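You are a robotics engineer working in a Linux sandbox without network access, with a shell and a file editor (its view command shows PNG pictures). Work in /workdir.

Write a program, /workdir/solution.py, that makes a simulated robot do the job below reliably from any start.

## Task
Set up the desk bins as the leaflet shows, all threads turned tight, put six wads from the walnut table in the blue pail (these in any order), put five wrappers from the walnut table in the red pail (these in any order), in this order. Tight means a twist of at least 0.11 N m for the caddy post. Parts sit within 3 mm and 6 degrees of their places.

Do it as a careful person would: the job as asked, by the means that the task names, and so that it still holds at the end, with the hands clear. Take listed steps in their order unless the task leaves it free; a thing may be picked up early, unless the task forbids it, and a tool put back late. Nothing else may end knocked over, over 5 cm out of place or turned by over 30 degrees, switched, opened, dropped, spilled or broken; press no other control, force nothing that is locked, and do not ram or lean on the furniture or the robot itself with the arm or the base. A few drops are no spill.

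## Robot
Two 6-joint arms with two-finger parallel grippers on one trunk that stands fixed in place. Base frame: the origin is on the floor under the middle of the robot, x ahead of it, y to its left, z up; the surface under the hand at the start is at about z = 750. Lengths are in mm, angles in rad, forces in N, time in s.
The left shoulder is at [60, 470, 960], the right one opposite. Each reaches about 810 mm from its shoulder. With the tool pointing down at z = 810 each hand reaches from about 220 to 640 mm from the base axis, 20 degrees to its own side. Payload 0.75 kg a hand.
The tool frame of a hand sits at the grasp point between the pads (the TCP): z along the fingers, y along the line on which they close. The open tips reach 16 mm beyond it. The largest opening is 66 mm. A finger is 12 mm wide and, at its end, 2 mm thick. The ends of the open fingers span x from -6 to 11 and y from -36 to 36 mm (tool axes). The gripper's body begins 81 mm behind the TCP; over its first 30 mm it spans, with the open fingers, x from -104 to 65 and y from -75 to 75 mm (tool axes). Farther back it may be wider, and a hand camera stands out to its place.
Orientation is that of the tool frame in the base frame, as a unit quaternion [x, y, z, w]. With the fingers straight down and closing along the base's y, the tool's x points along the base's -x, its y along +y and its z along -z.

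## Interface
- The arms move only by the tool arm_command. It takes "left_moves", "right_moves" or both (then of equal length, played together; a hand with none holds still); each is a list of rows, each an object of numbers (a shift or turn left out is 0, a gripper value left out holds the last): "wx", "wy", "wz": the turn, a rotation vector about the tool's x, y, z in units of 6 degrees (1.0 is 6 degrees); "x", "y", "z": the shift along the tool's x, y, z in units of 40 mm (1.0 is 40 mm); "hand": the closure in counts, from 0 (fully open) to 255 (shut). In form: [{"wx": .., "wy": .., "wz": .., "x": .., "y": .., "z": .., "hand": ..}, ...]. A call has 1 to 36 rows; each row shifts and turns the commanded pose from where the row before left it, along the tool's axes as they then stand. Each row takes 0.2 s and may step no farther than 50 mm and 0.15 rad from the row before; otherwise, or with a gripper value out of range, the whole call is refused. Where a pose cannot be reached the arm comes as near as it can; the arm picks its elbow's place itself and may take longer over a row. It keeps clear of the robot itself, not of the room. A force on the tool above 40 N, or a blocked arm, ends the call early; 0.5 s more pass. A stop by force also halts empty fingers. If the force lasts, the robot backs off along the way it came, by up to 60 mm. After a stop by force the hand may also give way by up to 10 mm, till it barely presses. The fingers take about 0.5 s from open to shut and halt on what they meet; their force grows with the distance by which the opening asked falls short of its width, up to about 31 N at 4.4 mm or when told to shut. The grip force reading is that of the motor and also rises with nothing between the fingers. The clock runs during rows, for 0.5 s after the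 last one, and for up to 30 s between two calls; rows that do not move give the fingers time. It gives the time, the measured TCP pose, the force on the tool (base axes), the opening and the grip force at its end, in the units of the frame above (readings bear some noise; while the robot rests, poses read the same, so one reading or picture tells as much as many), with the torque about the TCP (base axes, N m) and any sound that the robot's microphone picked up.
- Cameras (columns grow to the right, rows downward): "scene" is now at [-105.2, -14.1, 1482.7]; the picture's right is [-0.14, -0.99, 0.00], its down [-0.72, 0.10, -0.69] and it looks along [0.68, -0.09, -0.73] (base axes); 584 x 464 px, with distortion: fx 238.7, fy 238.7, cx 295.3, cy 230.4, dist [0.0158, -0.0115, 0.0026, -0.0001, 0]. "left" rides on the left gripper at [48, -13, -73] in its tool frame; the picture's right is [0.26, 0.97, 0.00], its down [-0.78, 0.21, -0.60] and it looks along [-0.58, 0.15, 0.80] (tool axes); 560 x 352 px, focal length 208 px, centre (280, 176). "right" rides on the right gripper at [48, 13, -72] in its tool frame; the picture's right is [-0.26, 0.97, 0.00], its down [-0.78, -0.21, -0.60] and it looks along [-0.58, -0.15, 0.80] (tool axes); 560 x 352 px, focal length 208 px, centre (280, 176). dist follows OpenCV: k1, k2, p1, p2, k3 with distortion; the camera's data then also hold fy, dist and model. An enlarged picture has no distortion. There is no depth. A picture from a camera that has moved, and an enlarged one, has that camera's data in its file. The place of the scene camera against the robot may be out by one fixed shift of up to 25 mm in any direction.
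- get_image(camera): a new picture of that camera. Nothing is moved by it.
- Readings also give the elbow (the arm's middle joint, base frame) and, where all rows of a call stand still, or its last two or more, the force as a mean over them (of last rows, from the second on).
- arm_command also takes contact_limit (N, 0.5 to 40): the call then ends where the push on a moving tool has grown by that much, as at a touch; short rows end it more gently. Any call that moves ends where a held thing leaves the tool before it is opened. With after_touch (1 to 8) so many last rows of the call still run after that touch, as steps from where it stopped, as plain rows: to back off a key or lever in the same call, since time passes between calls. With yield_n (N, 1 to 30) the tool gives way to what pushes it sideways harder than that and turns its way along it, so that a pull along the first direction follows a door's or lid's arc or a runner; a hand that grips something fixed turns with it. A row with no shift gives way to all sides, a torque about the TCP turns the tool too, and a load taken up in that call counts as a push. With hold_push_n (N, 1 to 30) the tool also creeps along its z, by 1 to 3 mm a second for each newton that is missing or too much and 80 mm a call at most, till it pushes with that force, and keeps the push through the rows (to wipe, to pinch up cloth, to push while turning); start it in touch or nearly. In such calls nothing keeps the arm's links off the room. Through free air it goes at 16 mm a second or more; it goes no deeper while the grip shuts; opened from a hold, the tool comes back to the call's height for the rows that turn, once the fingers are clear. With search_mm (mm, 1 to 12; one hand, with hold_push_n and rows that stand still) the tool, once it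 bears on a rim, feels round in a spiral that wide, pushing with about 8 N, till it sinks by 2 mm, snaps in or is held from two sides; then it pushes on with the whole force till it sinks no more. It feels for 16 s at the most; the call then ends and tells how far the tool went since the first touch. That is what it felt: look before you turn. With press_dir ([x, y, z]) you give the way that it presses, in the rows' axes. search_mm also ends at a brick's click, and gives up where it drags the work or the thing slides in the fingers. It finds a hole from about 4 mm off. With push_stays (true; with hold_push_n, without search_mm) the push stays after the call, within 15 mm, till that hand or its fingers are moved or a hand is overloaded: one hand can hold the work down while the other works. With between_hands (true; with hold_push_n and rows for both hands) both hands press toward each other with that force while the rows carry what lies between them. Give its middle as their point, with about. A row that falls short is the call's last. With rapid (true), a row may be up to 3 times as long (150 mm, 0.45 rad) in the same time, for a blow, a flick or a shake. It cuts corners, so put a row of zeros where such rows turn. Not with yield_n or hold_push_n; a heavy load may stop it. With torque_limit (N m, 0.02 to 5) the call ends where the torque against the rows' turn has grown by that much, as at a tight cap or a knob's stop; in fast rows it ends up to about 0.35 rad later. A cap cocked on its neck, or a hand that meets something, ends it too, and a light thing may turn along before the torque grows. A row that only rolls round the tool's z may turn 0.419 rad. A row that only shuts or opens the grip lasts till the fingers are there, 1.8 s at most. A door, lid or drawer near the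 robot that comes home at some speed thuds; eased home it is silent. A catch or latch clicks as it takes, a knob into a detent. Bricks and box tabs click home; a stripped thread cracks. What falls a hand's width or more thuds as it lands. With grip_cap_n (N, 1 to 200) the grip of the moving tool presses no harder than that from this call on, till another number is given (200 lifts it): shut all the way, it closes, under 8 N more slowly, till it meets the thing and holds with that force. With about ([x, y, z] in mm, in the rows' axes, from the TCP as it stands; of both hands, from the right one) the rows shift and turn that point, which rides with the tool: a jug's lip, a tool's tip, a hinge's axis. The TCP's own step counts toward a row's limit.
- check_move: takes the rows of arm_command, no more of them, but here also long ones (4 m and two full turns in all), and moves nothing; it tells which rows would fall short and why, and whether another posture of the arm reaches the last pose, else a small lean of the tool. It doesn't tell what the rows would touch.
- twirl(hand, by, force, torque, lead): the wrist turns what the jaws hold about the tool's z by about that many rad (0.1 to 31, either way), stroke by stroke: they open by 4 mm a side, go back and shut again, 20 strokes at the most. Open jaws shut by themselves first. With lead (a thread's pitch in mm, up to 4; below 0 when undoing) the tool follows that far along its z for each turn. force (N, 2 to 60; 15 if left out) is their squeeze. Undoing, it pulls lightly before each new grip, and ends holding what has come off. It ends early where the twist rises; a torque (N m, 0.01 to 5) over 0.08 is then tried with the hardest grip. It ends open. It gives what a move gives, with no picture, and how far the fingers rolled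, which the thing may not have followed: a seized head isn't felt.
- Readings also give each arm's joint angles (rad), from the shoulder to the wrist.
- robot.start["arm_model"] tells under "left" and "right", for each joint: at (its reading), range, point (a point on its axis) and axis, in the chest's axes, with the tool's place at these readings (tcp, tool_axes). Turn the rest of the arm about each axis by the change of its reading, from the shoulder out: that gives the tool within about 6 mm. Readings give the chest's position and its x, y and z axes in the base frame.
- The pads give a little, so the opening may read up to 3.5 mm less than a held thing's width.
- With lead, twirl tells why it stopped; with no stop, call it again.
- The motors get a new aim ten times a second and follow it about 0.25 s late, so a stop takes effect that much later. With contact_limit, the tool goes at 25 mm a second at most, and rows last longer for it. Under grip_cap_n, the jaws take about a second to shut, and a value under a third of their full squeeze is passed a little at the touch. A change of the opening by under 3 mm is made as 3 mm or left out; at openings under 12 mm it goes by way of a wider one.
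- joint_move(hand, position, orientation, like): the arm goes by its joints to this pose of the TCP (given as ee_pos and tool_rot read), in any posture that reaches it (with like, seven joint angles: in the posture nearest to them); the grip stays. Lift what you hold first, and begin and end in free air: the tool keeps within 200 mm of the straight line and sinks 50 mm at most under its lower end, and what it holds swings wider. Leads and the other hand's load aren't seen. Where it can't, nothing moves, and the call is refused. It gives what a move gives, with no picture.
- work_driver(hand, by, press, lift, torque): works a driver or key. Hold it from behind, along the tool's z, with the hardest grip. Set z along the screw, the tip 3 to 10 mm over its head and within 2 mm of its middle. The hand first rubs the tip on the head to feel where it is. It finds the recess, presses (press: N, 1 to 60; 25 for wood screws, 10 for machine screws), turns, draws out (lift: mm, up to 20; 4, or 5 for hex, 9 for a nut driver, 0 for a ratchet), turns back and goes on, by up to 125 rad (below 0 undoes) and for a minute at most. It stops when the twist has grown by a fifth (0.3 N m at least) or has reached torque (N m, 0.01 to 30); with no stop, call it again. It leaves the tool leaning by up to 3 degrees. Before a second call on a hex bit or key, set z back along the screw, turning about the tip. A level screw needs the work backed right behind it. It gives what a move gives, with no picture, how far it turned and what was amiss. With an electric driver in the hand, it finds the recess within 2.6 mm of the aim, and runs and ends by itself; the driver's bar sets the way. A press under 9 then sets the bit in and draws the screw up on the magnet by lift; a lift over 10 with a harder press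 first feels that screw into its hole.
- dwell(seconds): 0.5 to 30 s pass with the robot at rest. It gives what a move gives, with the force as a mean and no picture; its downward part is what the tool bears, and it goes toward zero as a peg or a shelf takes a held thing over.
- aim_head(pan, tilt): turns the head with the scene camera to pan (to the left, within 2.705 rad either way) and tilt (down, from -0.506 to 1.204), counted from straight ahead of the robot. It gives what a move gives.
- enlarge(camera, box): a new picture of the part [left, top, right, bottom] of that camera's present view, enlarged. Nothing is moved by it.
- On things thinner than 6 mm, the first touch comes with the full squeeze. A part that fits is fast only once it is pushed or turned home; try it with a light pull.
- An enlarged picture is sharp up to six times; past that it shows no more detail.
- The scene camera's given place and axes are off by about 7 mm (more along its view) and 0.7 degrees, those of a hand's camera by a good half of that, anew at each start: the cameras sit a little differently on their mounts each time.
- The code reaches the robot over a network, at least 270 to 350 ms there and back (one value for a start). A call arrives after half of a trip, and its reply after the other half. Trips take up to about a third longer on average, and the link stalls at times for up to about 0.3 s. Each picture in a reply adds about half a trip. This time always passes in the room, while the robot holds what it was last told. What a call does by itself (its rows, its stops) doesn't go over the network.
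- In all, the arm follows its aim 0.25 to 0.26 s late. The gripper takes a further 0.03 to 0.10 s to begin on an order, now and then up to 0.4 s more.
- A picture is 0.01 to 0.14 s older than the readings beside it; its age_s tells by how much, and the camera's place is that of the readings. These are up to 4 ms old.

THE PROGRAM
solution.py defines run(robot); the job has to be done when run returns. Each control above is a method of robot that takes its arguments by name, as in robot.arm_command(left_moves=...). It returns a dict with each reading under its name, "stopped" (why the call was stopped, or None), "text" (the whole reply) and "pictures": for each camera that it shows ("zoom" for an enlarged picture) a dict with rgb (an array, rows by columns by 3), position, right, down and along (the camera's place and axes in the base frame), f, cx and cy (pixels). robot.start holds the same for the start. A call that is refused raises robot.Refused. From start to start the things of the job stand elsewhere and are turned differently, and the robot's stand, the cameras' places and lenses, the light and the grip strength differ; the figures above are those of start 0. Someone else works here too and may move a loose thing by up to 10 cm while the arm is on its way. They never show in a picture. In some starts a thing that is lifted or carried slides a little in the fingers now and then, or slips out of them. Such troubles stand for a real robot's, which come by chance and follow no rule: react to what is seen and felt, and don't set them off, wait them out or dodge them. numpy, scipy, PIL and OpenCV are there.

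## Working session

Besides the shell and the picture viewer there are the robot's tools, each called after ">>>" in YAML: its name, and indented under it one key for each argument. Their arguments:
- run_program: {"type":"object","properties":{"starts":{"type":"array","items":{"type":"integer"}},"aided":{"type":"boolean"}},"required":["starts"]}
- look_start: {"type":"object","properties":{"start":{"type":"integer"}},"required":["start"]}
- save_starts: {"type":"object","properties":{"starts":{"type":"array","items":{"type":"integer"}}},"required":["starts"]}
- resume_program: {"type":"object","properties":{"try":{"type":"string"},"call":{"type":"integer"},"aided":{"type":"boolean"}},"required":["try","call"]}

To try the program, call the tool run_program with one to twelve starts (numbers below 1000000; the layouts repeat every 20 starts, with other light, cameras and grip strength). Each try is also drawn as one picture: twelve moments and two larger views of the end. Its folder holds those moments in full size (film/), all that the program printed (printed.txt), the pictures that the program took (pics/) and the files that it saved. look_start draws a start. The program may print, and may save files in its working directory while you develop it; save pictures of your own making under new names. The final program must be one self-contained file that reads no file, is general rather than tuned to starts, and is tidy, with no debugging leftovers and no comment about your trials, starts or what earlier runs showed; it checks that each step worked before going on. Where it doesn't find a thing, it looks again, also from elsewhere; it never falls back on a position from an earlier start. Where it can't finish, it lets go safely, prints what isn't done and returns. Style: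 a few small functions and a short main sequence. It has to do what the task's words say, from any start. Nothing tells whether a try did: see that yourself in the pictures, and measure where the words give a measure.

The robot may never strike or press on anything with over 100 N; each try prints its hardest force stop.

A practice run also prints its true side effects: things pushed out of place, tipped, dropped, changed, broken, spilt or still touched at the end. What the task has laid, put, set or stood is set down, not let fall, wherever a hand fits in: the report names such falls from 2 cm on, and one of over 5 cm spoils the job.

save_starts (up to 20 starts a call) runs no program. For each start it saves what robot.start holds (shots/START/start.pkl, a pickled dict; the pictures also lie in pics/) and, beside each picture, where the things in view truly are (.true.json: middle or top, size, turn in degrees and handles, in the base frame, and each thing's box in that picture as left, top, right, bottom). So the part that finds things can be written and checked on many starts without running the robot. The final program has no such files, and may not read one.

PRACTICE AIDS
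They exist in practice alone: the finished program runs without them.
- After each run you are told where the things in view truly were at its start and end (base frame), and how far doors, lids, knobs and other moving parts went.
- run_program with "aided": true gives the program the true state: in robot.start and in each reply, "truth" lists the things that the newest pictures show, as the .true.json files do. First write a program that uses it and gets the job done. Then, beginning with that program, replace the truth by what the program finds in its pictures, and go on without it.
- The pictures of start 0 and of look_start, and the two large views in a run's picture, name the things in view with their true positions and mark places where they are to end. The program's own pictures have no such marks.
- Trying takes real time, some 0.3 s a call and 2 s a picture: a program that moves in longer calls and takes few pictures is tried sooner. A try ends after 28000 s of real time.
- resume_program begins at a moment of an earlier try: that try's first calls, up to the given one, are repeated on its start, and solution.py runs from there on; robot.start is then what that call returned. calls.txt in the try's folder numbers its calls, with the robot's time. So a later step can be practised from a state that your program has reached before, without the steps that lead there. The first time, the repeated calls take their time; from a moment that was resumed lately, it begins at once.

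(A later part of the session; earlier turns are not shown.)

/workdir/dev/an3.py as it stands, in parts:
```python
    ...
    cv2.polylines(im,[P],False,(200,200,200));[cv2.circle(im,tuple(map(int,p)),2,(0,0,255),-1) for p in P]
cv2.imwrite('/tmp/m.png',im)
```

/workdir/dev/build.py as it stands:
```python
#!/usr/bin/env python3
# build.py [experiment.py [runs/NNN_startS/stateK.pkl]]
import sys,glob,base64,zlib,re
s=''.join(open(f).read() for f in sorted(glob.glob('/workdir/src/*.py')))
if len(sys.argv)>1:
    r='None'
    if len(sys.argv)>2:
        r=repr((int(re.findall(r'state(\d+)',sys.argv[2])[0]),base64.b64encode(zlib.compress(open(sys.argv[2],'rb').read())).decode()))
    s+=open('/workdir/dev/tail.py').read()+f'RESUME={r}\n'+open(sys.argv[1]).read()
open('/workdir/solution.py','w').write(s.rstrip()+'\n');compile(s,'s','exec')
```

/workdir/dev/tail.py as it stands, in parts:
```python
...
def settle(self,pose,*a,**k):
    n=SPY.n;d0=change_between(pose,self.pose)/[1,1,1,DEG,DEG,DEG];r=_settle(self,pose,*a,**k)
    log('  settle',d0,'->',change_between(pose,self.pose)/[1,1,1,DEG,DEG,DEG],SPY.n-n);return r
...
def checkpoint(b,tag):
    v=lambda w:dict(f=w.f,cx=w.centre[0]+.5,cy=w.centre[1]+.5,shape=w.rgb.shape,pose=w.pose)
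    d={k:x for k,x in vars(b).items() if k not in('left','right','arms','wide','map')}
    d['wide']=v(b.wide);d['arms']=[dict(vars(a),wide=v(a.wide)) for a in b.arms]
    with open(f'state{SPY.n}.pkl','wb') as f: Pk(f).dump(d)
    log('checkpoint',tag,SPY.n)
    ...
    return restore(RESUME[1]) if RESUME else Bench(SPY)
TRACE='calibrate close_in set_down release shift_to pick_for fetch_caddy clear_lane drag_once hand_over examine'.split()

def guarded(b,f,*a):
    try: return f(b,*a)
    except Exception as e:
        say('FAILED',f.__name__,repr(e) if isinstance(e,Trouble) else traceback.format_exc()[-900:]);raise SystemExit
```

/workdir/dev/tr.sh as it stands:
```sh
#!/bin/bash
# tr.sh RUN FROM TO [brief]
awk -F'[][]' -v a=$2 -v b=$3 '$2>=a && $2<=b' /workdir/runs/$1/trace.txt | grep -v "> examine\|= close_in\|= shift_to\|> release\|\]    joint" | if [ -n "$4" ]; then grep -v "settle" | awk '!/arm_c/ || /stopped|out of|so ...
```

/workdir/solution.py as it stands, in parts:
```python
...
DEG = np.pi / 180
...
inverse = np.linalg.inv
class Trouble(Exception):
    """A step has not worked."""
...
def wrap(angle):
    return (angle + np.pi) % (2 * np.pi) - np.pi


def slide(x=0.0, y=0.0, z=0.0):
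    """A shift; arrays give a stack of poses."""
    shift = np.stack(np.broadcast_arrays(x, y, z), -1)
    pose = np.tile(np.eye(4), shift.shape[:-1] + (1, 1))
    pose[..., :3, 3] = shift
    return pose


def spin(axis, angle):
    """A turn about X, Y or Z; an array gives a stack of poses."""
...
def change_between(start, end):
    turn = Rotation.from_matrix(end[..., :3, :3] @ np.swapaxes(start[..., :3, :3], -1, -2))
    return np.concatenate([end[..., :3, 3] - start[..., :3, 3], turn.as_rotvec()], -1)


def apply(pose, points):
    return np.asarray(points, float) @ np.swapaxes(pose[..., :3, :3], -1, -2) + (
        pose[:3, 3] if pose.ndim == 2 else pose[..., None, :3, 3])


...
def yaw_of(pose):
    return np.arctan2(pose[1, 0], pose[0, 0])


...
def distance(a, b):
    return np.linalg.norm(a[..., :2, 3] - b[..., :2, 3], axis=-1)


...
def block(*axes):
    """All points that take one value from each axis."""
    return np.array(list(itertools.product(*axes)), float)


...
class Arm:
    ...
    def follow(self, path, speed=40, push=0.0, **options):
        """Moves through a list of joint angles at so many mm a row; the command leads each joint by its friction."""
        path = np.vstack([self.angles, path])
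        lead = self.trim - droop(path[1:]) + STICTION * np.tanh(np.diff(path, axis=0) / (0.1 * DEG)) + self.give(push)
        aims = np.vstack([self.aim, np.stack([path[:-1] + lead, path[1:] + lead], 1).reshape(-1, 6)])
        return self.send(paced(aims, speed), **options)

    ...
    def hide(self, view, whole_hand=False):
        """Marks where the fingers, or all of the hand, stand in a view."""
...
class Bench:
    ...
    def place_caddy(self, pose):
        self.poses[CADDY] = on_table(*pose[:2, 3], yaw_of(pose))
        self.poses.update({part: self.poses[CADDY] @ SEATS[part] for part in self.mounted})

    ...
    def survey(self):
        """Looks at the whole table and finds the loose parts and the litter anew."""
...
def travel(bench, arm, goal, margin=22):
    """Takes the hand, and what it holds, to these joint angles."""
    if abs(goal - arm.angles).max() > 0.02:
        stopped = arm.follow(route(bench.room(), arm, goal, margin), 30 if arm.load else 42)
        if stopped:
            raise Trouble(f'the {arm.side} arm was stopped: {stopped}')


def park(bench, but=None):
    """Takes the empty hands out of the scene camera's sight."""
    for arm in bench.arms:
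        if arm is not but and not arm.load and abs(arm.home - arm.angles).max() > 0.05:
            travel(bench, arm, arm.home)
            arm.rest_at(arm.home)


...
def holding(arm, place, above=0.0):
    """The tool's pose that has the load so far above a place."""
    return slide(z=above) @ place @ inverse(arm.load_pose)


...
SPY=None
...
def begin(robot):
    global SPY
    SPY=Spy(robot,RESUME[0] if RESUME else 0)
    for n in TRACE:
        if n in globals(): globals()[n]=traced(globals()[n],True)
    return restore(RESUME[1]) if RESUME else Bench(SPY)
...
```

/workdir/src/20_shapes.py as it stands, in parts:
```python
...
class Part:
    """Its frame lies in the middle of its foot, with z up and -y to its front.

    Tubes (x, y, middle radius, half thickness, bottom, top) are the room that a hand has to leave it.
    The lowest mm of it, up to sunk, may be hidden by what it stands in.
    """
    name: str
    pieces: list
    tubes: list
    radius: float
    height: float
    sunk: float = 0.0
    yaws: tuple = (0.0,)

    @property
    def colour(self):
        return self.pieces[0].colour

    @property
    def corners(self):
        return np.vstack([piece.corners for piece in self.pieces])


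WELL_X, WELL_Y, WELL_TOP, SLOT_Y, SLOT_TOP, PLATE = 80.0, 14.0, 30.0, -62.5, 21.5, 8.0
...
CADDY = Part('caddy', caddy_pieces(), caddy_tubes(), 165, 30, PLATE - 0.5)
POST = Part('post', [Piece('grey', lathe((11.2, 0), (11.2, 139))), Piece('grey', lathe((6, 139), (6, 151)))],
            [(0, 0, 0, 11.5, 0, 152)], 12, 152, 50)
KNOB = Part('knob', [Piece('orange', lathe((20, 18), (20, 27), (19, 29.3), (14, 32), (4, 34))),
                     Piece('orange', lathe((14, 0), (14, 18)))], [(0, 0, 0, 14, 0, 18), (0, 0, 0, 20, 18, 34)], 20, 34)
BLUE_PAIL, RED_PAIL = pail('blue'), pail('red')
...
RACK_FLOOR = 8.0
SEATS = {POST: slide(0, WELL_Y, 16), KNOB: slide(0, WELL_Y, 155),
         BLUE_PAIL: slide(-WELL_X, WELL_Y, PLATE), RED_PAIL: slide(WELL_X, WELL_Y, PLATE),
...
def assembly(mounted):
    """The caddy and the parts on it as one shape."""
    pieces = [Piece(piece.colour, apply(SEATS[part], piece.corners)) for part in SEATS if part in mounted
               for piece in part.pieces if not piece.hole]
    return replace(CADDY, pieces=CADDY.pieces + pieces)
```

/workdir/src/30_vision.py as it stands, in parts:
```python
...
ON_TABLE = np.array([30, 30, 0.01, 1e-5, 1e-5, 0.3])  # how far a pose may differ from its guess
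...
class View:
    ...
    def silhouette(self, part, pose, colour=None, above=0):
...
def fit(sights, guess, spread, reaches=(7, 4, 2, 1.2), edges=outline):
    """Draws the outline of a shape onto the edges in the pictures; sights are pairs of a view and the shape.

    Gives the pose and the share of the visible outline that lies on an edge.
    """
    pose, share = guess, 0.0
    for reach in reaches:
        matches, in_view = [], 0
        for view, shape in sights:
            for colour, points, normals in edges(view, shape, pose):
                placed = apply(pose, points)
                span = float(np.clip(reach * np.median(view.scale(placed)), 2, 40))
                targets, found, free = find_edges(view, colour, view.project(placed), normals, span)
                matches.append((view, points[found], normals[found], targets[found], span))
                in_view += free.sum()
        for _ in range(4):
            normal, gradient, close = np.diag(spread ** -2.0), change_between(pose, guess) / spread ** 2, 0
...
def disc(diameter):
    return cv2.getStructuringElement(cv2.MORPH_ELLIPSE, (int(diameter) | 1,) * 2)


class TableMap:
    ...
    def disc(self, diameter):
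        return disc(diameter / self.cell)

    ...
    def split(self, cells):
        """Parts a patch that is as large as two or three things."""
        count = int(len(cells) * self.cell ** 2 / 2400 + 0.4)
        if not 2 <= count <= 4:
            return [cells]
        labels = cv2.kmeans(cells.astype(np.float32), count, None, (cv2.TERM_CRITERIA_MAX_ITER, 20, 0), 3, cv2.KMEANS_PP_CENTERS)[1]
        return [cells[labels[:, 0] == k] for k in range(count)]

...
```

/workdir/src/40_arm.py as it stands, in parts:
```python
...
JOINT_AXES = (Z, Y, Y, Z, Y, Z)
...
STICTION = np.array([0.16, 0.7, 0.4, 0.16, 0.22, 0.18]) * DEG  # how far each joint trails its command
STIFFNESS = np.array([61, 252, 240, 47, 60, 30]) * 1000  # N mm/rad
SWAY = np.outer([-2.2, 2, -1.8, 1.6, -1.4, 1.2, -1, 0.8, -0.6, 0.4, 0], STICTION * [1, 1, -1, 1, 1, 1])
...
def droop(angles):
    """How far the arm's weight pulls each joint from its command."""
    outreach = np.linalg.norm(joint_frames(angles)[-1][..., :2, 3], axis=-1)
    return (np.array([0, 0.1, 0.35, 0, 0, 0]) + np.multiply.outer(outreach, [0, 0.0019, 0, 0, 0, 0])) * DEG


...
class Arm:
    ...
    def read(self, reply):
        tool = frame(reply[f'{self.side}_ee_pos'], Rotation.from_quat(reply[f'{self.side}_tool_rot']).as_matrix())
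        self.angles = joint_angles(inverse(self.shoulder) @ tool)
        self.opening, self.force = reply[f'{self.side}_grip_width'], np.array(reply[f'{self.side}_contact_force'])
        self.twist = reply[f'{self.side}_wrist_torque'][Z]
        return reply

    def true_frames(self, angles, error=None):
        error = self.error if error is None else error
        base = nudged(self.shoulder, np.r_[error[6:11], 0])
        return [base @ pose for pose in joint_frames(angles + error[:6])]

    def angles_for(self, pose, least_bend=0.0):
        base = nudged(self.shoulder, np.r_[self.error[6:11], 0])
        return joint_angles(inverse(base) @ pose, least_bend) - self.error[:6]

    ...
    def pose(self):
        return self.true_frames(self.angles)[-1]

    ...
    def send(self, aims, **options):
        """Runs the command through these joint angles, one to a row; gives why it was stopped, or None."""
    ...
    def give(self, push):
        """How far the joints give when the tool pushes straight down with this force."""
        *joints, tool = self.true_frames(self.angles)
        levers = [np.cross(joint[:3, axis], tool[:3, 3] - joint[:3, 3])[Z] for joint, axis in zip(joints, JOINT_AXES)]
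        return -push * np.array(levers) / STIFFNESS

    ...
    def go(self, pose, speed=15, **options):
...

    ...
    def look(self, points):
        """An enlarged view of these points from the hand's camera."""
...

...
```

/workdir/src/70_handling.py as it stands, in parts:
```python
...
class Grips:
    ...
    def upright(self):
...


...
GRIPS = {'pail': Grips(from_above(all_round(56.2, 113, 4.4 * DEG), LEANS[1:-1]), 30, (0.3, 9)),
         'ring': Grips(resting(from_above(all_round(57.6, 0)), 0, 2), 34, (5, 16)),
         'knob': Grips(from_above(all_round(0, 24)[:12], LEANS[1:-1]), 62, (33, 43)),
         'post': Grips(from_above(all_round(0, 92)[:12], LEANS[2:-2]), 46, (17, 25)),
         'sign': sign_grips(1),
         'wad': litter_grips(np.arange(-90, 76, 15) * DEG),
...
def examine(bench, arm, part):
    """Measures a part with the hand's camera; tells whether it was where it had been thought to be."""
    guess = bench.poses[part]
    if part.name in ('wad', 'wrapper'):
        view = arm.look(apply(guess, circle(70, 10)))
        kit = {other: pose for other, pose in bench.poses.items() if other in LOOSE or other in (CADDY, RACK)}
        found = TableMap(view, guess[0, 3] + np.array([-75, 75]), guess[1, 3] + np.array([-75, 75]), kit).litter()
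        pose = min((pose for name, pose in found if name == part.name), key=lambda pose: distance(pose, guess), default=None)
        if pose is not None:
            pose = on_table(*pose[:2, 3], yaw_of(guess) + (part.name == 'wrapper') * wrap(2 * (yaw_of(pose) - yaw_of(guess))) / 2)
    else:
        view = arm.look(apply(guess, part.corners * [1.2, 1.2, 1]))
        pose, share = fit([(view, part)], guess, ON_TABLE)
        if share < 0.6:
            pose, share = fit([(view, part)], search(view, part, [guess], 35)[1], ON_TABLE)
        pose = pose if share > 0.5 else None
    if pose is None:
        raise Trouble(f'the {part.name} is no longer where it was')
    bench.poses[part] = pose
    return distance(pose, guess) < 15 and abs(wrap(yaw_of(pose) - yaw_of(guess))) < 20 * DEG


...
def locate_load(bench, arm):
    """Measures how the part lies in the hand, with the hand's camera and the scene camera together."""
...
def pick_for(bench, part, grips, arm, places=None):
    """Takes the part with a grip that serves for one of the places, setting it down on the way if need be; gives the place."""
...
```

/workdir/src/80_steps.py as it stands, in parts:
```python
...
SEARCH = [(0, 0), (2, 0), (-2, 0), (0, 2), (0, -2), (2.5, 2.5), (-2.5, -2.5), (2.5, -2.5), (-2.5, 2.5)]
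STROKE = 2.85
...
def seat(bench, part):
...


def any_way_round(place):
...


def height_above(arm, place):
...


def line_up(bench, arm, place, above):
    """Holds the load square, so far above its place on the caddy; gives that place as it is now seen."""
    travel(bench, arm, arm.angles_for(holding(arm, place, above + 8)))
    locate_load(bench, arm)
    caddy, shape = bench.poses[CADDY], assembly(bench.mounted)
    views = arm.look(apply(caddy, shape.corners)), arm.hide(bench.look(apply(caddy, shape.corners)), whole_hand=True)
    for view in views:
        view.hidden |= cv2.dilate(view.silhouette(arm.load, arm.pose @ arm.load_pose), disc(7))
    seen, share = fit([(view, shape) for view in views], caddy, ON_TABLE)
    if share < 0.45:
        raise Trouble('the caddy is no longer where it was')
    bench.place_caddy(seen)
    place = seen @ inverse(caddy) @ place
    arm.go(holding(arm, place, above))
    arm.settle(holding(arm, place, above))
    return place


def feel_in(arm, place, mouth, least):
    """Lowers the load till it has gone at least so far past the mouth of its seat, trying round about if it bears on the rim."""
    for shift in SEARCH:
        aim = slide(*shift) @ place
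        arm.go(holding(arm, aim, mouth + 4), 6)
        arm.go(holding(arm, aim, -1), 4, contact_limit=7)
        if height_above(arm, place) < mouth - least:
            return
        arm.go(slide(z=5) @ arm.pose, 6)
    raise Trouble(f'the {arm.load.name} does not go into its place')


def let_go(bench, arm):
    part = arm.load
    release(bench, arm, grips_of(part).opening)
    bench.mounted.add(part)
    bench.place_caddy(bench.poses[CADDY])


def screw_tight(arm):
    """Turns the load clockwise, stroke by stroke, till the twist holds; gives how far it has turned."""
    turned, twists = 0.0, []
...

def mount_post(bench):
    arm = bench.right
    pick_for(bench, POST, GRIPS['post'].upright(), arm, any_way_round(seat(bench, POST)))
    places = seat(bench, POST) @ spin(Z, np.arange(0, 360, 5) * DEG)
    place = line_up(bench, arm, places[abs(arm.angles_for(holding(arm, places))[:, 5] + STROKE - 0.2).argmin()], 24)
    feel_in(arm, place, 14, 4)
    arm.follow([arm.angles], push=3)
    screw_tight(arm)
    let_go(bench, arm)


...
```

```bash
cd /workdir && dev/tr.sh 034_start3 205 290 | cut -c1-190 | sed 's/stops so far: 2, the hardest at 50 N//'; ls runs/034_start3 runs/034_start3/film
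```

```text
[205] fit caddy <[346.4 9. 750. ] y-86.5 t0.0> d [ 0.4 0.1 0. 0. -0. -0.1] share 0.97
[205] > pick_for post . right a(12, 4, 4)
[205] > close_in right post . <[ 0. 0. 92.] y-120.0 t0.0>
[206] arm_c r n=10 p=[ 517.5 -316.4 914.4] F=[1.2 0.9 2.1] w=65.6 t=432.2 
[207] fit post <[ 535.1 -312.3 758. ] y27.0 t0.0> d [ 0.6 -0.5 0. 0. 0. 27.3] share 1.00
[207] = examine right post -> False 0.0s
[207] > close_in right post . <[ 0. 0. 92.] y-105.0 t0.0>
[208] arm_c r n=8 p=[ 519.2 -315.7 914.5] F=[0.3 0.1 1.6] w=65.6 t=435.2 
[209] fit post <[ 535.2 -312. 758. ] y27.6 t0.0> d [0.1 0.3 0. 0. 0. 0.6] share 0.99
[209] = examine right post -> True 0.0s
[210] arm_c r n=1 p=[ 518.4 -316.4 911.1] F=[-3.2 -1.1 -0.1] w=47.5 t=437.9 
[211] arm_c r n=3 p=[ 520. -316.2 878.2] F=[1.3 0.8 1.6] w=47.5 t=439.3 
[211] settle [ 0.1 -0.8 0.4 -0.1 0.1 -0.1] -> [ 0.1 -0.8 0.4 -0.1 0.1 -0.1] 0
[212] arm_c r n=4 {'contact_limit': 10} p=[ 519. -316. 849.5] F=[1.8 0.3 1. ] w=47.5 t=441.2 
[213] arm_c r n=1 {'grip_cap_n': 200} p=[ 519.3 -316.2 848.8] F=[1.4 0. 6.7] w=20.7 t=443.0 
[214] arm_c r n=6 p=[ 518.1 -316.5 861. ] F=[ 2. 0.6 -3.2] w=20.7 t=445.1 
[215] arm_c r n=6 p=[ 517.8 -316.6 910.6] F=[ 0.6 0.8 -3. ] w=20.7 t=447.1 
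[215] = pick_for post . right a(12, 4, 4) -> <[360.4 9.8 766. ] y-26.5 t0.0> 0.3s
[216] arm_c r n=15 p=[343.3 7.4 888.9] F=[-0.1 0.6 1. ] w=20.7 t=450.9 
[218] fit post <[357.2 10.3 798.3] y132.1 t0.1> d [ 0.1 -0.7 0.4 0.1 0.1 -1.5] share 0.97
[220] fit caddy <[346.3 9.2 750. ] y-86.5 t0.0> d [-0.1 0.2 0. 0. -0. 0. ] share 0.92
[221] arm_c r n=1 p=[344.2 7.4 877.3] F=[0.6 0.5 1.2] w=20.7 t=454.1 
[222] arm_c r n=11 p=[344.6 6.4 876. ] F=[ 1.2 1.9 -1.3] w=20.7 t=457.1 
[223] arm_c r n=11 p=[345.4 5.4 877.4] F=[-0.6 -0.9 -1.4] w=20.7 t=460.2 
[224] arm_c r n=11 p=[347. 7.7 879.5] F=[ 0.7 1.3 -1.7] w=20.7 t=463.2 
[224] settle [-2. 0.3 -1.9 -0.2 -0. 0.2] -> [ 0.8 0.7 0.3 0.2 -0.1 -0.1] 3
[225] arm_c r n=3 p=[346.7 6.8 872.5] F=[1.5 2.7 0.4] w=20.7 t=464.7 
[226] arm_c r n=5 {'contact_limit': 7} p=[346.1 7. 861.5] F=[-2. -3.4 -3.7] w=20.7 t=466.7  stopped in row 5 (right hand): the force on the tool changed b
[227] arm_c r n=1 p=[345.9 6.7 861.5] F=[ 0.4 -0.3 2.2] w=20.7 t=467.7 
[228] arm_c r n=20 {'torque_limit': 0.06} p=[344.9 5.8 860.4] F=[0.8 1.8 3.8] w=20.7 t=472.9 
[229] arm_c r n=1 p=[344.9 6.2 859.8] F=[2.4 4.8 0.4] w=35.6 t=474.4 
[230] arm_c r n=16 p=[344.5 4.4 859.8] F=[-1.6 -3.5 -0.4] w=35.6 t=478.4 
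[231] arm_c r n=1 p=[344.6 5.1 859.7] F=[2.1 3.4 6.7] w=20.7 t=479.7 
[232] arm_c r n=21 {'torque_limit': 0.06} p=[345.1 5.4 858.4] F=[0. 1.6 3.7] w=20.7 t=487.1 
[233] arm_c r n=1 p=[345.7 5.2 858.5] F=[ 1. 1.3 -1. ] w=35.6 t=488.4 
[234] arm_c r n=16 p=[344.9 4.9 858.7] F=[-2.1 -4.8 -0.2] w=35.6 t=492.6 
[235] arm_c r n=1 p=[344.6 5.3 858.7] F=[-1.8 -3.8 -0.1] w=20.7 t=493.8 
[236] arm_c r n=21 {'torque_limit': 0.06} p=[344.9 5.3 857.5] F=[3. 4.5 1.7] w=20.7 t=500.4 
[237] arm_c r n=1 p=[345.5 4.8 857.5] F=[ 0.9 -0.3 0.9] w=35.6 t=501.6 
[238] arm_c r n=16 p=[345.4 5.6 858.8] F=[3.6 3.9 0.8] w=35.6 t=505.7 
[239] arm_c r n=1 p=[345.3 5.7 858.5] F=[2.4 3.6 3.9] w=20.7 t=507.0 
[240] arm_c r n=21 {'torque_limit': 0.06} p=[344.3 5.3 857.4] F=[0.8 2.1 0.9] w=20.7 t=514.0 
[241] arm_c r n=1 p=[344.9 4.6 857.4] F=[-1.9 -2.5 0.2] w=35.6 t=515.2 
[242] arm_c r n=16 p=[344.4 4.6 858.4] F=[-0.1 -2.2 -0.2] w=35.6 t=519.2 
[243] arm_c r n=1 p=[345.1 5.4 858. ] F=[2.3 5.7 5.9] w=20.7 t=520.5 
[244] arm_c r n=21 {'torque_limit': 0.06} p=[345.5 4.6 857.8] F=[2.4 5.2 5.4] w=20.7 t=523.6  stopped in row 10 (right hand): the torque grew by the amoun
[245] arm_c r n=3 p=[345.3 4.7 857.8] F=[-1.8 -3.7 0.8] w=20.7 t=525.0 
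[246] arm_c r n=3 p=[345.3 4.7 857.8] F=[0.9 3.4 1.9] w=20.7 t=526.5 
[247] arm_c r n=3 p=[345. 4.5 857.8] F=[-2.7 -3.2 -0.2] w=20.7 t=527.9 
[248] arm_c r n=1 p=[345.1 4.4 857.8] F=[1.7 4.9 2.9] w=20.7 t=528.9 
[249] arm_c r n=1 p=[344.3 4.7 857.8] F=[1.9 4. 0.2] w=46.6 t=530.1 
[250] arm_c r n=4 p=[344. 4.2 897.9] F=[ 0.4 0.8 -1.9] w=46.6 t=531.7 
[251] arm_c r n=18 p=[ 289.3 -519.7 1082.4] F=[ 2.6 -0.8 1.7] w=46.6 t=536.2 
[256] fit caddy <[345.7 7.6 750. ] y-86.8 t0.0> d [-0.5 -1.6 0. 0. -0. -0.3] share 0.96
[256] checkpoint post 256
[256] > pick_for knob . left a(12, 4, 4)
[256] > close_in left knob . <[ 0. 0. 24.] y90.0 t10.0>
[257] arm_c l n=12 p=[573. 504.9 840.1] F=[-4.3 0. 0.7] w=66.0 t=543.7 
[258] fit knob <[588.3 493.9 750. ] y18.1 t0.0> d [-0.9 -1.1 0. -0. -0. 13. ] share 1.00
[258] = examine left knob -> True 0.0s
[259] arm_c l n=1 p=[574.8 505. 840. ] F=[-3. 0. 0.9] w=62.0 t=545.7 
[260] arm_c l n=4 p=[574.1 495.2 800.6] F=[0.5 0.5 2.3] w=62.0 t=547.3 
[260] settle [-0. -1.4 -1. 0.2 0. -0.3] -> [-0. -1.4 -1. 0.2 0. -0.3] 0
[261] arm_c l n=4 {'contact_limit': 10} p=[575.1 491.5 773. ] F=[-3.6 0. 1.5] w=62.0 t=549.2 
[262] arm_c l n=1 {'grip_cap_n': 200} p=[576.2 491.8 773. ] F=[-2.9 -0.3 2.2] w=36.5 t=551.0 
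[263] arm_c l n=5 p=[574.9 492. 783.2] F=[ 2.1 -0.8 -3.2] w=36.5 t=552.8 
[263] = pick_for knob . left a(12, 4, 4) -> <[359.7 8.3 905. ] y33.2 t0.0> 0.2s
[264] arm_c l n=27 p=[344.1 9.1 957.8] F=[-0.5 -0.3 1.8] w=36.5 t=559.2 
[266] fit knob <[358.8 9.3 932.5] y35.0 t0.3> d [-0.1 -0.6 -1.6 -0.3 -0.2 2.2] share 0.72
[268] fit caddy <[345.6 7.6 750. ] y-86.9 t0.0> d [-0.1 0. 0. 0. -0. -0. ] share 0.90
[269] arm_c l n=1 p=[345.3 8.3 954. ] F=[-0.9 2.5 0. ] w=36.5 t=562.4 
[270] arm_c l n=11 p=[343.6 9.2 953.5] F=[-1.1 2. -0.8] w=36.5 t=565.4 
[270] settle [ 0.8 -0.3 2.2 -0.2 -0.4 -0.2] -> [-0.9 0.6 1.7 0.3 0.2 -0.2] 1
[270] checkpoint knob above 270
[270] ## <[358. 9.5 952.7] y120.9 t9.0> [-1. 0.8 0.9 -0. 1.3 0.1]
[271] arm_c l n=9 {'contact_limit': 7} p=[345.3 8.8 938.4] F=[-0.4 -1.6 -1.6] w=36.5 t=567.8  stopped in row 8 (left hand): the force on the tool changed 
[271] ## down [ 0.8 0.2 8.6 -0.1 -0.1 -0. ] [-0.4 -1.6 -1.6] stopped in row 8 (left hand): the force on the tool changed by as much as was asked
[272] arm_c l n=1 p=[344.5 10.7 941.1] F=[-0.5 2. 1.9] w=36.5 t=568.9 
[272] ## 5 [-0.1 2.4 11.3 0.6 0.3 -0. ] [-0.5 2. 1.9] None []
[273] arm_c l n=1 p=[344.2 11.2 941.1] F=[ 4. -5.7 6.1] w=36.5 t=570.0 
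[273] ## 10 [-0.6 3. 11.2 0.8 0.7 0.1] [ 4. -5.7 6.1] None []
[274] arm_c l n=1 p=[343.1 12.5 940.2] F=[ 3.2 -4.3 11. ] w=36.5 t=571.0 
[274] ## 15 [-1.8 4.5 10.3 1.4 0.9 0.1] [ 3.2 -4.3 11. ] None []
[275] arm_c l n=1 p=[341.3 15.3 934.9] F=[ 4.3 -6.5 15.1] w=36.3 t=572.0 
[275] ## 20 [-3.9 7.9 5.1 2.6 1.6 0.3] [ 4.3 -6.5 15.1] None []
[276] arm_c l n=1 p=[341.1 15.6 934.8] F=[ 5.4 -8.8 19.3] w=36.3 t=573.1 
[276] ## 25 [-4.1 8.2 4.9 2.5 1.8 0.7] [ 5.4 -8.8 19.3] None []
[277] arm_c l n=1 p=[340.7 16.1 934.5] F=[ 6.9 -10.7 25.3] w=36.3 t=574.1 
[277] ## 30 [-4.6 8.8 4.7 2.8 1.9 1.3] [ 6.9 -10.7 25.3] None []
[278] arm_c l n=2 p=[339.6 17.7 934.7] F=[-2.3 4.6 -4. ] w=36.3 t=575.3 
[278] ## 0 [-5.9 10.7 4.9 3.6 2.6 1.8] [-2.3 4.6 -4. ] None []
[279] arm_c l n=1 p=[338.5 18.9 939.5] F=[-2.6 5.4 -0.9] w=36.3 t=576.3 
[280] arm_c l n=1 p=[337.8 20.2 939.5] F=[-1.5 2.4 -1.2] w=62.3 t=578.4 
[281] arm_c l n=4 p=[335.7 23.6 982.8] F=[ 1.2 -2.1 -2. ] w=62.3 t=580.1 
[282] arm_c l n=15 p=[ 283.7 519.8 1090. ] F=[ 2.8 -0.1 0.7] w=62.3 t=584.1 
[287] fit caddy <[342.6 13.3 750. ] y-86.5 t0.0> d [-3. 5.7 0. 0. -0. 0.3] share 0.90
[287] checkpoint knob 287
runs/034_start3:
calls.txt
film
film.png
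fit0205_0.jpg
fit0207_0.jpg
fit0209_0.jpg
fit0218_0.jpg
fit0218_1.jpg
fit0220_0.jpg
fit0220_1.jpg
fit0256_0.jpg
fit0258_0.jpg
fit0266_0.jpg
fit0266_1.jpg
fit0268_0.jpg
fit0268_1.jpg
fit0287_0.jpg
pics
printed.txt
solution.py
state256.pkl
state270.pkl
state287.pkl
trace.txt

runs/034_start3/film:
00_0s.png
01_25s.png
02_54s.png
03_82s.png
04_112s.png
05_144s.png
06_193s.png
07_242s.png
08_300s.png
09_377s.png
10_473s.png
11_587s.png
```

```bash
cd /workdir && cat > dev/pic.py <<'E'
#!/usr/bin/env python3
# pic.py RUN:CALL ... [cols]  -> /tmp/m.png of the enlarged pictures (or fit overlays with f prefix) of these calls
import sys,glob,cv2,numpy as np,os
ims=[];cols=3;W=int(os.environ.get('W',480))
for a in sys.argv[1:]:
    if ':' not in a: cols=int(a);continue
    run,cs=a.split(':')
    for c in cs.split(','):
        if c[0]=='f':
            L=[cv2.imread(f) for f in sorted(glob.glob(f'/workdir/runs/{run}/fit{int(c[1:]):04d}_*.jpg'))]
        else:
            calls=[int(l.split()[0]) for l in open(f'/workdir/runs/{run}/calls.txt') if 'enlarge' in l]
            P=sorted(glob.glob(f'/workdir/runs/{run}/pics/*_zoom.png'),key=lambda f:int(os.path.basename(f).split('_')[0]))
            calls=calls[len(calls)-len(P):]
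            L=[(255*(cv2.imread(P[calls.index(int(c))])/255.)**.75).astype(np.uint8)]
        for im in L:
            im=cv2.resize(im,(W,int(W*im.shape[0]/im.shape[1])),interpolation=cv2.INTER_AREA);cv2.putText(im,c,(4,16),0,.55,(0,255,0),2);ims.append(im)
h=max(i.shape[0] for i in ims);cols=min(cols,len(ims));M=np.zeros((-(-len(ims)//cols)*h,cols*W,3),np.uint8)
for k,i in enumerate(ims): M[k//cols*h:k//cols*h+i.shape[0],k%cols*W:k%cols*W+W]=i
if os.path.exists('/tmp/m.png'): os.remove('/tmp/m.png')
cv2.imwrite('/tmp/m.png',M)
E
W=520 python3 dev/pic.py 034_start3:f266,f268,f287,f256 3; sed -n '264,268p' runs/034_start3/calls.txt
```

```text
264 559.2 s arm_command
265 559.6 s enlarge
266 560.0 s enlarge
267 560.5 s enlarge
268 561.1 s enlarge
```

View /tmp/m.png

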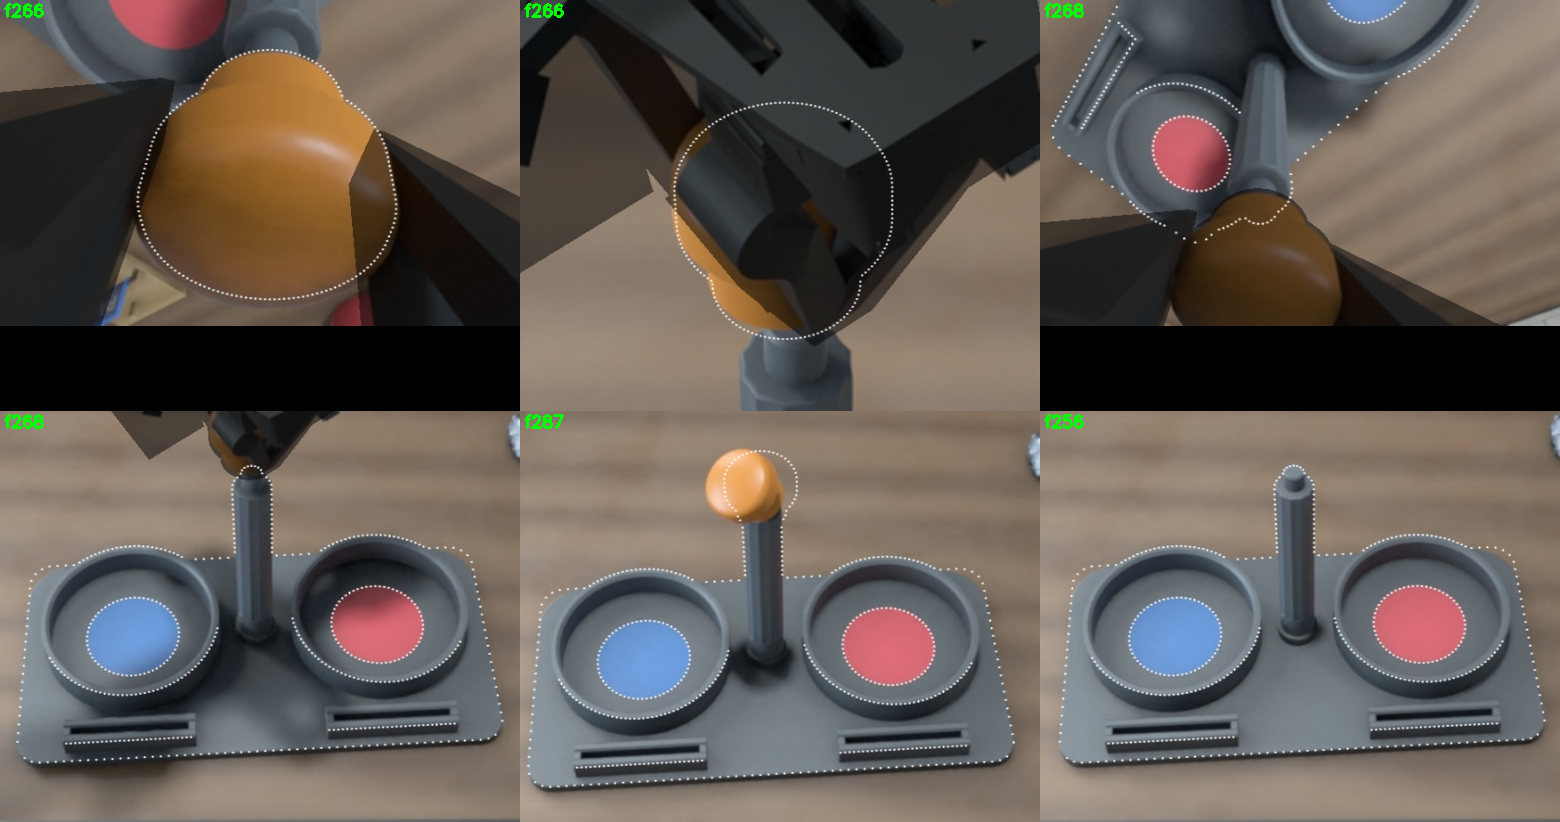

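```bash
cd /workdir && cat > dev/x3.py <<'E'
def rel(A,place): return change_between(place,A.pose@A.load_pose)/[1,1,1,DEG,DEG,DEG]
def snd(): return [l for l in SPY.last['text'].split('\n') if 'sound' in l or 'click' in l]
def tau(A):
    *J,T=A.true_frames(A.angles);F=np.array(SPY.last[A.side+'_contact_force']);M=np.array(SPY.last[A.side+'_wrist_torque'])
    return np.array([j[:3,a]@(M+np.cross(T[:3,3]-j[:3,3],F)/1000) for j,a in zip(J,JOINT_AXES)])
def run(robot):
    b=begin(robot);A=b.left;place=b.place;q0=A.angles.copy();a0=A.aim.copy()
    def rep(t): print(t,rel(A,place),'F',A.force,'dq',(A.angles-q0)[[0,1,2,4]]/DEG,'lag',np.array2string((A.aim-A.angles-a0+q0)[[0,1,2,4]]/DEG,precision=2),'tau',np.array2string(tau(A)[[0,1,2,4]],precision=2),snd())
    rep('start')
    for h in (16,12,10,8):
        A.go(holding(A,place,h),4);rep(h)
    goal=A.angles_for(holding(A,place,8))
    for F in (3,6,9,12,16,20,24,28):
        a=goal+A.trim-droop(goal)+A.give(F)+STICTION*[0,1,1,0,0,0];A.send(np.array([(a+A.aim)/2,a,a]));rep(f'F{F}')
    P=apply(place,block((-25,25),(-25,25),(-20,40)));A.look(P);b.look(P)
E
sed -i 's/\[61, 252, 240, 47, 60, 30\]/[61, 252, 240, 47, 135, 30]/' src/40_arm.py
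python3 dev/build.py dev/x3.py runs/034_start3/state270.pkl && python3 -c "exec(open('solution.py').read())"
```

```text
(no output)
```

>>> resume_program:
  try: "034_start3"
  call: 270

```text
start 3: the program ran to its end; ended at 584 s after 14 calls; force stops 0; side effects: bins knob is still touched; picture: runs/035_start3/film.png
truly, at the start (base frame, mm): bin caddy middle [616.0, 103.0, 765.0], turned -85.0 degrees; blue pail middle [640.0, 370.0, 810.0], turned -84.0 degrees; blue sign middle [485.0, -315.0, 779.0], turned -90.0 degrees; red pail middle [687.0, -163.0, 810.0], turned -101.0 degrees; red sign middle [450.0, -315.0, 779.0], turned -90.0 degrees; caddy post middle [520.0, -315.0, 834.0], turned 90.0 degrees; carrying knob middle [576.0, 491.0, 767.0], turned -90.0 degrees; yellow pail ring middle [767.0, 570.0, 758.0], turned -134.0 degrees; green pail ring middle [687.0, -332.0, 758.0], turned -107.0 degrees; wad middle [535.0, 302.0, 763.0], turned -100.0 degrees; wad middle [294.0, 55.0, 763.0], turned 72.0 degrees; wad middle [569.0, -139.0, 763.0], turned -7.0 degrees; wad middle [387.0, 314.0, 762.0], turned 172.0 degrees; wad middle [435.0, 398.0, 761.0], turned -159.0 degrees; wad middle [274.0, -313.0, 762.0], turned -61.0 degrees; wrapper middle [448.0, 513.0, 760.0], turned -126.0 degrees
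truly, at the end (base frame, mm): bin caddy middle [331.0, 6.0, 765.0], turned -87.0 degrees; blue pail middle [640.0, 370.0, 810.0], turned -84.0 degrees; blue sign middle [484.0, -315.0, 779.0], turned -90.0 degrees; red pail middle [687.0, -163.0, 810.0], turned -101.0 degrees; red sign middle [449.0, -315.0, 779.0], turned -90.0 degrees; caddy post middle [345.0, 7.0, 842.0], turned -162.0 degrees; carrying knob middle [345.0, 7.0, 923.0], turned -77.0 degrees; yellow pail ring middle [767.0, 570.0, 758.0], turned -134.0 degrees; green pail ring middle [687.0, -332.0, 758.0], turned -107.0 degrees; wad middle [294.0, 341.0, 763.0], turned 64.0 degrees; wad middle [514.0, -197.0, 763.0], turned -6.0 degrees; wad middle [435.0, 398.0, 761.0], turned -159.0 degrees; wad middle [387.0, 314.0, 762.0], turned 172.0 degrees; wad middle [274.0, -313.0, 762.0], turned -61.0 degrees; wrapper middle [337.0, -368.0, 760.0], turned -99.0 degrees; wrapper middle [353.0, -291.0, 760.0], turned -60.0 degrees
start [-0.6  0.7 23.7  0.2  0.2 -0.2] F [-2.4  2.3 -1.5] dq [0. 0. 0. 0.] lag [0. 0. 0. 0.] tau [-0.44  0.86  1.25  0.7 ] []
16 [ 0.8 -0.4 14.8  0.  -0.   0.2] F [-0.4  0.3  0.1] dq [-0.   0.4  1.1 -1.8] lag [-0.02  0.46  0.38  0.06] tau [-0.07  0.06  0.18  0.2 ] []
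12 [ 0.5 -0.9 11.  -0.2 -0.1 -0. ] F [ 3.9 -4.8  1. ] dq [-0.   0.4  1.8 -2.7] lag [ 0.03 -0.53  0.28  0.24] tau [ 0.41 -0.56 -1.69 -1.13] []
10 [ 1.2 -0.8  8.5 -0.4 -0.3 -0. ] F [ 4.3 -6.9 -0.4] dq [ 0.   0.2  2.6 -3.7] lag [ 0.03 -0.26 -0.27  1.05] tau [ 0.   -0.06 -1.93 -1.68] []
8 [ 0.9 -0.7  8.  -0.4 -0.2 -0. ] F [-0.9  2.7  0.3] dq [ 0.   0.3  2.6 -3.6] lag [-0.06  0.78 -0.76  0.94] tau [ 0.36 -0.24  0.43  0.39] []
F3 [ 0.8  0.1  3.3  0.  -0.2  0. ] F [ 0.8 -1.1  1.7] dq [-0.   0.6  2.9 -3.9] lag [ 0.06  0.89 -0.07  1.05] tau [ 0.08 -1.14 -1.07 -0.5 ] []
F6 [ 0.6  0.6  1.1  0.3 -0.1  0. ] F [ 1.6 -1.3  5.7] dq [-0.   0.8  3.  -3.9] lag [0.05 1.09 0.07 1.11] tau [ 0.39 -3.32 -2.52 -0.74] []
F9 [0.5 0.7 1.  0.4 0.2 0. ] F [0.6 0.9 9.1] dq [ 0.   1.   2.6 -3.4] lag [-0.01  1.22  0.71  0.66] tau [ 0.58 -5.06 -3.   -0.33] []
F12 [0.6 0.8 0.9 0.5 0.2 0. ] F [ 0.3  2.5 13.3] dq [ 0.   1.1  2.5 -3.3] lag [0.01 1.54 1.03 0.61] tau [ 0.89 -7.3  -4.   -0.17] []
F16 [0.5 0.7 0.7 0.4 0.2 0. ] F [ 1.6 -0.5 17.3] dq [ 0.   1.   2.6 -3.5] lag [-0.02  2.07  1.22  0.79] tau [ 0.58 -9.55 -6.08 -0.91] []
F20 [ 0.9  0.5 -0.1  0.3  0.   0. ] F [ 1.7 -2.5 20.6] dq [ 0.   1.   2.9 -3.9] lag [-0.01  2.6   1.29  1.25] tau [  0.07 -11.43  -7.63  -1.39] []
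F24 [ 0.9  0.5 -0.2  0.3  0.   0. ] F [ 2.6 -4.9 25.4] dq [ 0.   1.   2.9 -3.9] lag [-0.01  3.09  1.59  1.33] tau [ -0.19 -14.05  -9.75  -1.96] []
F28 [ 0.8  0.6 -0.3  0.3  0.   0. ] F [ 2.6 -4.5 27.4] dq [ 0.   1.   3.  -3.9] lag [-0.01  3.62  1.84  1.42] tau [ -0.04 -15.16 -10.36  -2.  ] []
```

```bash
cd /workdir && python3 - <<'E'
p='src/20_shapes.py';s=open(p).read()
s=s.replace("KNOB: slide(0, WELL_Y, 155)","KNOB: slide(0, WELL_Y, 156)")
open(p,'w').write(s)
p='src/70_handling.py';s=open(p).read()
s=s.replace("""    return distance(pose, guess) < 15 and abs(wrap(yaw_of(pose) - yaw_of(guess))) < 20 * DEG""",
"""    return distance(pose, guess) < 15 and abs(wrap(yaw_of(pose) - yaw_of(guess))) < 20 * DEG""")
open(p,'w').write(s)
p='src/30_vision.py';s=open(p).read()
s=s.replace("""    pose, share = guess, 0.0
    for reach in reaches:""","""    pose, share = guess, 0.0
    if getattr(sights[0][1], 'round', False):
        spread = np.r_[spread[:5], 1e-5]
    for reach in reaches:""")
open(p,'w').write(s)
p='src/20_shapes.py';s=open(p).read()
s=s.replace("""    @property
    def corners(self):
        return np.vstack([piece.corners for piece in self.pieces])
""","""    @property
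    def corners(self):
        return np.vstack([piece.corners for piece in self.pieces])

    @property
    def round(self):
        return all(x == y == 0 for x, y, *_ in self.tubes)
""")
open(p,'w').write(s)
p='src/80_steps.py';s=open(p).read()
a=s.index("def line_up");b=s.index("def let_go")
s=s[:a]+'''def line_up(bench, arm, place, above):
    """Holds the load square, so far above its place on the caddy; gives that place as it is now seen."""
    aside = 0.15 * (place - seat(bench, POST))[:2, 3]
    travel(bench, arm, arm.angles_for(holding(arm, slide(*aside) @ place, above + 6)))
    locate_load(bench, arm)
    caddy, shape = bench.poses[CADDY], assembly(bench.mounted)
    views = arm.look(apply(caddy, shape.corners)), arm.hide(bench.look(apply(caddy, shape.corners)), whole_hand=True)
    for view in views:
        view.hidden |= cv2.dilate(view.silhouette(arm.load, arm.pose @ arm.load_pose), disc(7))
    seen, share = fit([(view, shape) for view in views], caddy, ON_TABLE)
    if share < 0.45:
        raise Trouble('the caddy is no longer where it was')
    bench.place_caddy(seen)
    place = seen @ inverse(caddy) @ place
    arm.go(holding(arm, place, above))
    arm.settle(holding(arm, place, above))
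    return place


def push_down(arm, place, above, force):
    """Lowers the load to so far above its place and then bears on it; gives how high it has stayed."""
    arm.go(holding(arm, place, above), 4)
    arm.follow([arm.angles_for(holding(arm, place, above))], 5, push=force)
    return height_above(arm, place)


def put_in(bench, arm, place, mouth, force=3):
    """Brings the load past the mouth of its seat, which is so far above its place; it tries round about if it bears on the rim."""
    place = line_up(bench, arm, place, mouth + 10)
    for shift in SEARCH:
        aim = slide(*shift) @ place
        arm.go(holding(arm, aim, mouth + 4), 6)
        if push_down(arm, aim, mouth - 8, force) < mouth - 4.5:
            return aim
        arm.go(holding(arm, aim, mouth + 6), 6)
    raise Trouble(f'the {arm.load.name} does not go into its place')


'''+s[b:]
a=s.index("def mount_post")
s=s[:a]+'''def nearer_arm(bench, part):
    """The arm that is nearer to the part's seat, or to the part itself where that hardly differs."""
    return min(bench.arms, key=lambda arm: distance(arm.shoulder, seat(bench, part)) + 0.15 * distance(arm.shoulder, bench.poses[part]))


def mount_post(bench):
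    arm = bench.right
    pick_for(bench, POST, GRIPS['post'].upright(), arm, any_way_round(seat(bench, POST)))
    places = seat(bench, POST) @ spin(Z, np.arange(0, 360, 5) * DEG)
    put_in(bench, arm, places[abs(arm.angles_for(holding(arm, places))[:, 5] + STROKE - 0.2).argmin()], 14)
    screw_tight(arm)
    let_go(bench, arm)


def mount_knob(bench):
    arm = nearer_arm(bench, KNOB)
    place = put_in(bench, arm, pick_for(bench, KNOB, GRIPS['knob'], arm, any_way_round(seat(bench, KNOB))), 11, 6)
    if push_down(arm, place, 0, 22) > 3:
        raise Trouble('the knob does not go home')
    let_go(bench, arm)


def mount_pail(bench, pail):
    arm = nearer_arm(bench, pail)
    place = put_in(bench, arm, pick_for(bench, pail, GRIPS['pail'], arm, any_way_round(seat(bench, pail))), WELL_TOP - PLATE)
    push_down(arm, place, 0, 2)
    let_go(bench, arm)


'''
open(p,'w').write(s)
E
cat > dev/x3.py <<'E'
def rel(A,place): return change_between(place,A.pose@A.load_pose)/[1,1,1,DEG,DEG,DEG]
def snd(): return [l for l in SPY.last['text'].split('\n') if 'sound' in l or 'click' in l]
def run(robot):
  try:
    b=begin(robot)
    guarded(b,mount_knob);park(b);b.survey();checkpoint(b,'knob')
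    for p in (BLUE_PAIL,RED_PAIL):
        guarded(b,mount_pail,p);park(b);b.survey();b.look(apply(b.poses[p],p.corners));checkpoint(b,p.name)
  except SystemExit: pass
E
sed -i "s/^TRACE='calibrate/TRACE='push_down put_in screw_tight calibrate/" dev/tail.py
sed -i "s/extra=\[l for l in r\['text'\].split('\\\\n') if not l.startswith((/extra=[l for l in r['text'].split('\\\\n') if not l.startswith(('stops so far',/" dev/tail.py; grep -n "extra=" dev/tail.py
python3 dev/build.py dev/x3.py runs/034_start3/state256.pkl && python3 -c "exec(open('solution.py').read())"
```

```text
19:                extra=[l for l in r['text'].split('\n') if not l.startswith(('stops so far','left joints','right joints','left_','right_','time_s','chest','head','truth'))]
```

>>> resume_program:
  try: "034_start3"
  call: 256

```text
start 3: the program ran to its end; ended at 686 s after 95 calls; force stops 0; side effects: none; picture: runs/036_start3/film.png
truly, at the start (base frame, mm): bin caddy middle [616.0, 103.0, 765.0], turned -85.0 degrees; blue pail middle [640.0, 370.0, 810.0], turned -84.0 degrees; blue sign middle [485.0, -315.0, 779.0], turned -90.0 degrees; red pail middle [687.0, -163.0, 810.0], turned -101.0 degrees; red sign middle [450.0, -315.0, 779.0], turned -90.0 degrees; caddy post middle [520.0, -315.0, 834.0], turned 90.0 degrees; carrying knob middle [576.0, 491.0, 767.0], turned -90.0 degrees; yellow pail ring middle [767.0, 570.0, 758.0], turned -134.0 degrees; green pail ring middle [687.0, -332.0, 758.0], turned -107.0 degrees; wad middle [535.0, 302.0, 763.0], turned -100.0 degrees; wad middle [294.0, 55.0, 763.0], turned 72.0 degrees; wad middle [569.0, -139.0, 763.0], turned -7.0 degrees; wad middle [387.0, 314.0, 762.0], turned 172.0 degrees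; wad middle [435.0, 398.0, 761.0], turned -159.0 degrees; wad middle [274.0, -313.0, 762.0], turned -61.0 degrees; wrapper middle [448.0, 513.0, 760.0], turned -126.0 degrees
truly, at the end (base frame, mm): bin caddy middle [332.0, 5.0, 765.0], turned -87.0 degrees; blue pail middle [341.0, 87.0, 818.0], turned -105.0 degrees; blue sign middle [484.0, -315.0, 779.0], turned -90.0 degrees; red pail middle [350.0, -74.0, 818.0], turned -13.0 degrees; red sign middle [449.0, -315.0, 779.0], turned -90.0 degrees; caddy post middle [346.0, 6.0, 842.0], turned -162.0 degrees; carrying knob middle [345.0, 6.0, 925.0], turned 3.0 degrees; yellow pail ring middle [767.0, 570.0, 758.0], turned -134.0 degrees; green pail ring middle [687.0, -332.0, 758.0], turned -107.0 degrees; wad middle [294.0, 341.0, 763.0], turned 64.0 degrees; wad middle [514.0, -197.0, 763.0], turned -6.0 degrees; wad middle [435.0, 398.0, 761.0], turned -159.0 degrees; wad middle [387.0, 314.0, 762.0], turned 172.0 degrees; wad middle [274.0, -313.0, 762.0], turned -61.0 degrees; wrapper middle [337.0, -368.0, 760.0], turned -99.0 degrees; wrapper middle [353.0, -291.0, 760.0], turned -60.0 degrees
```

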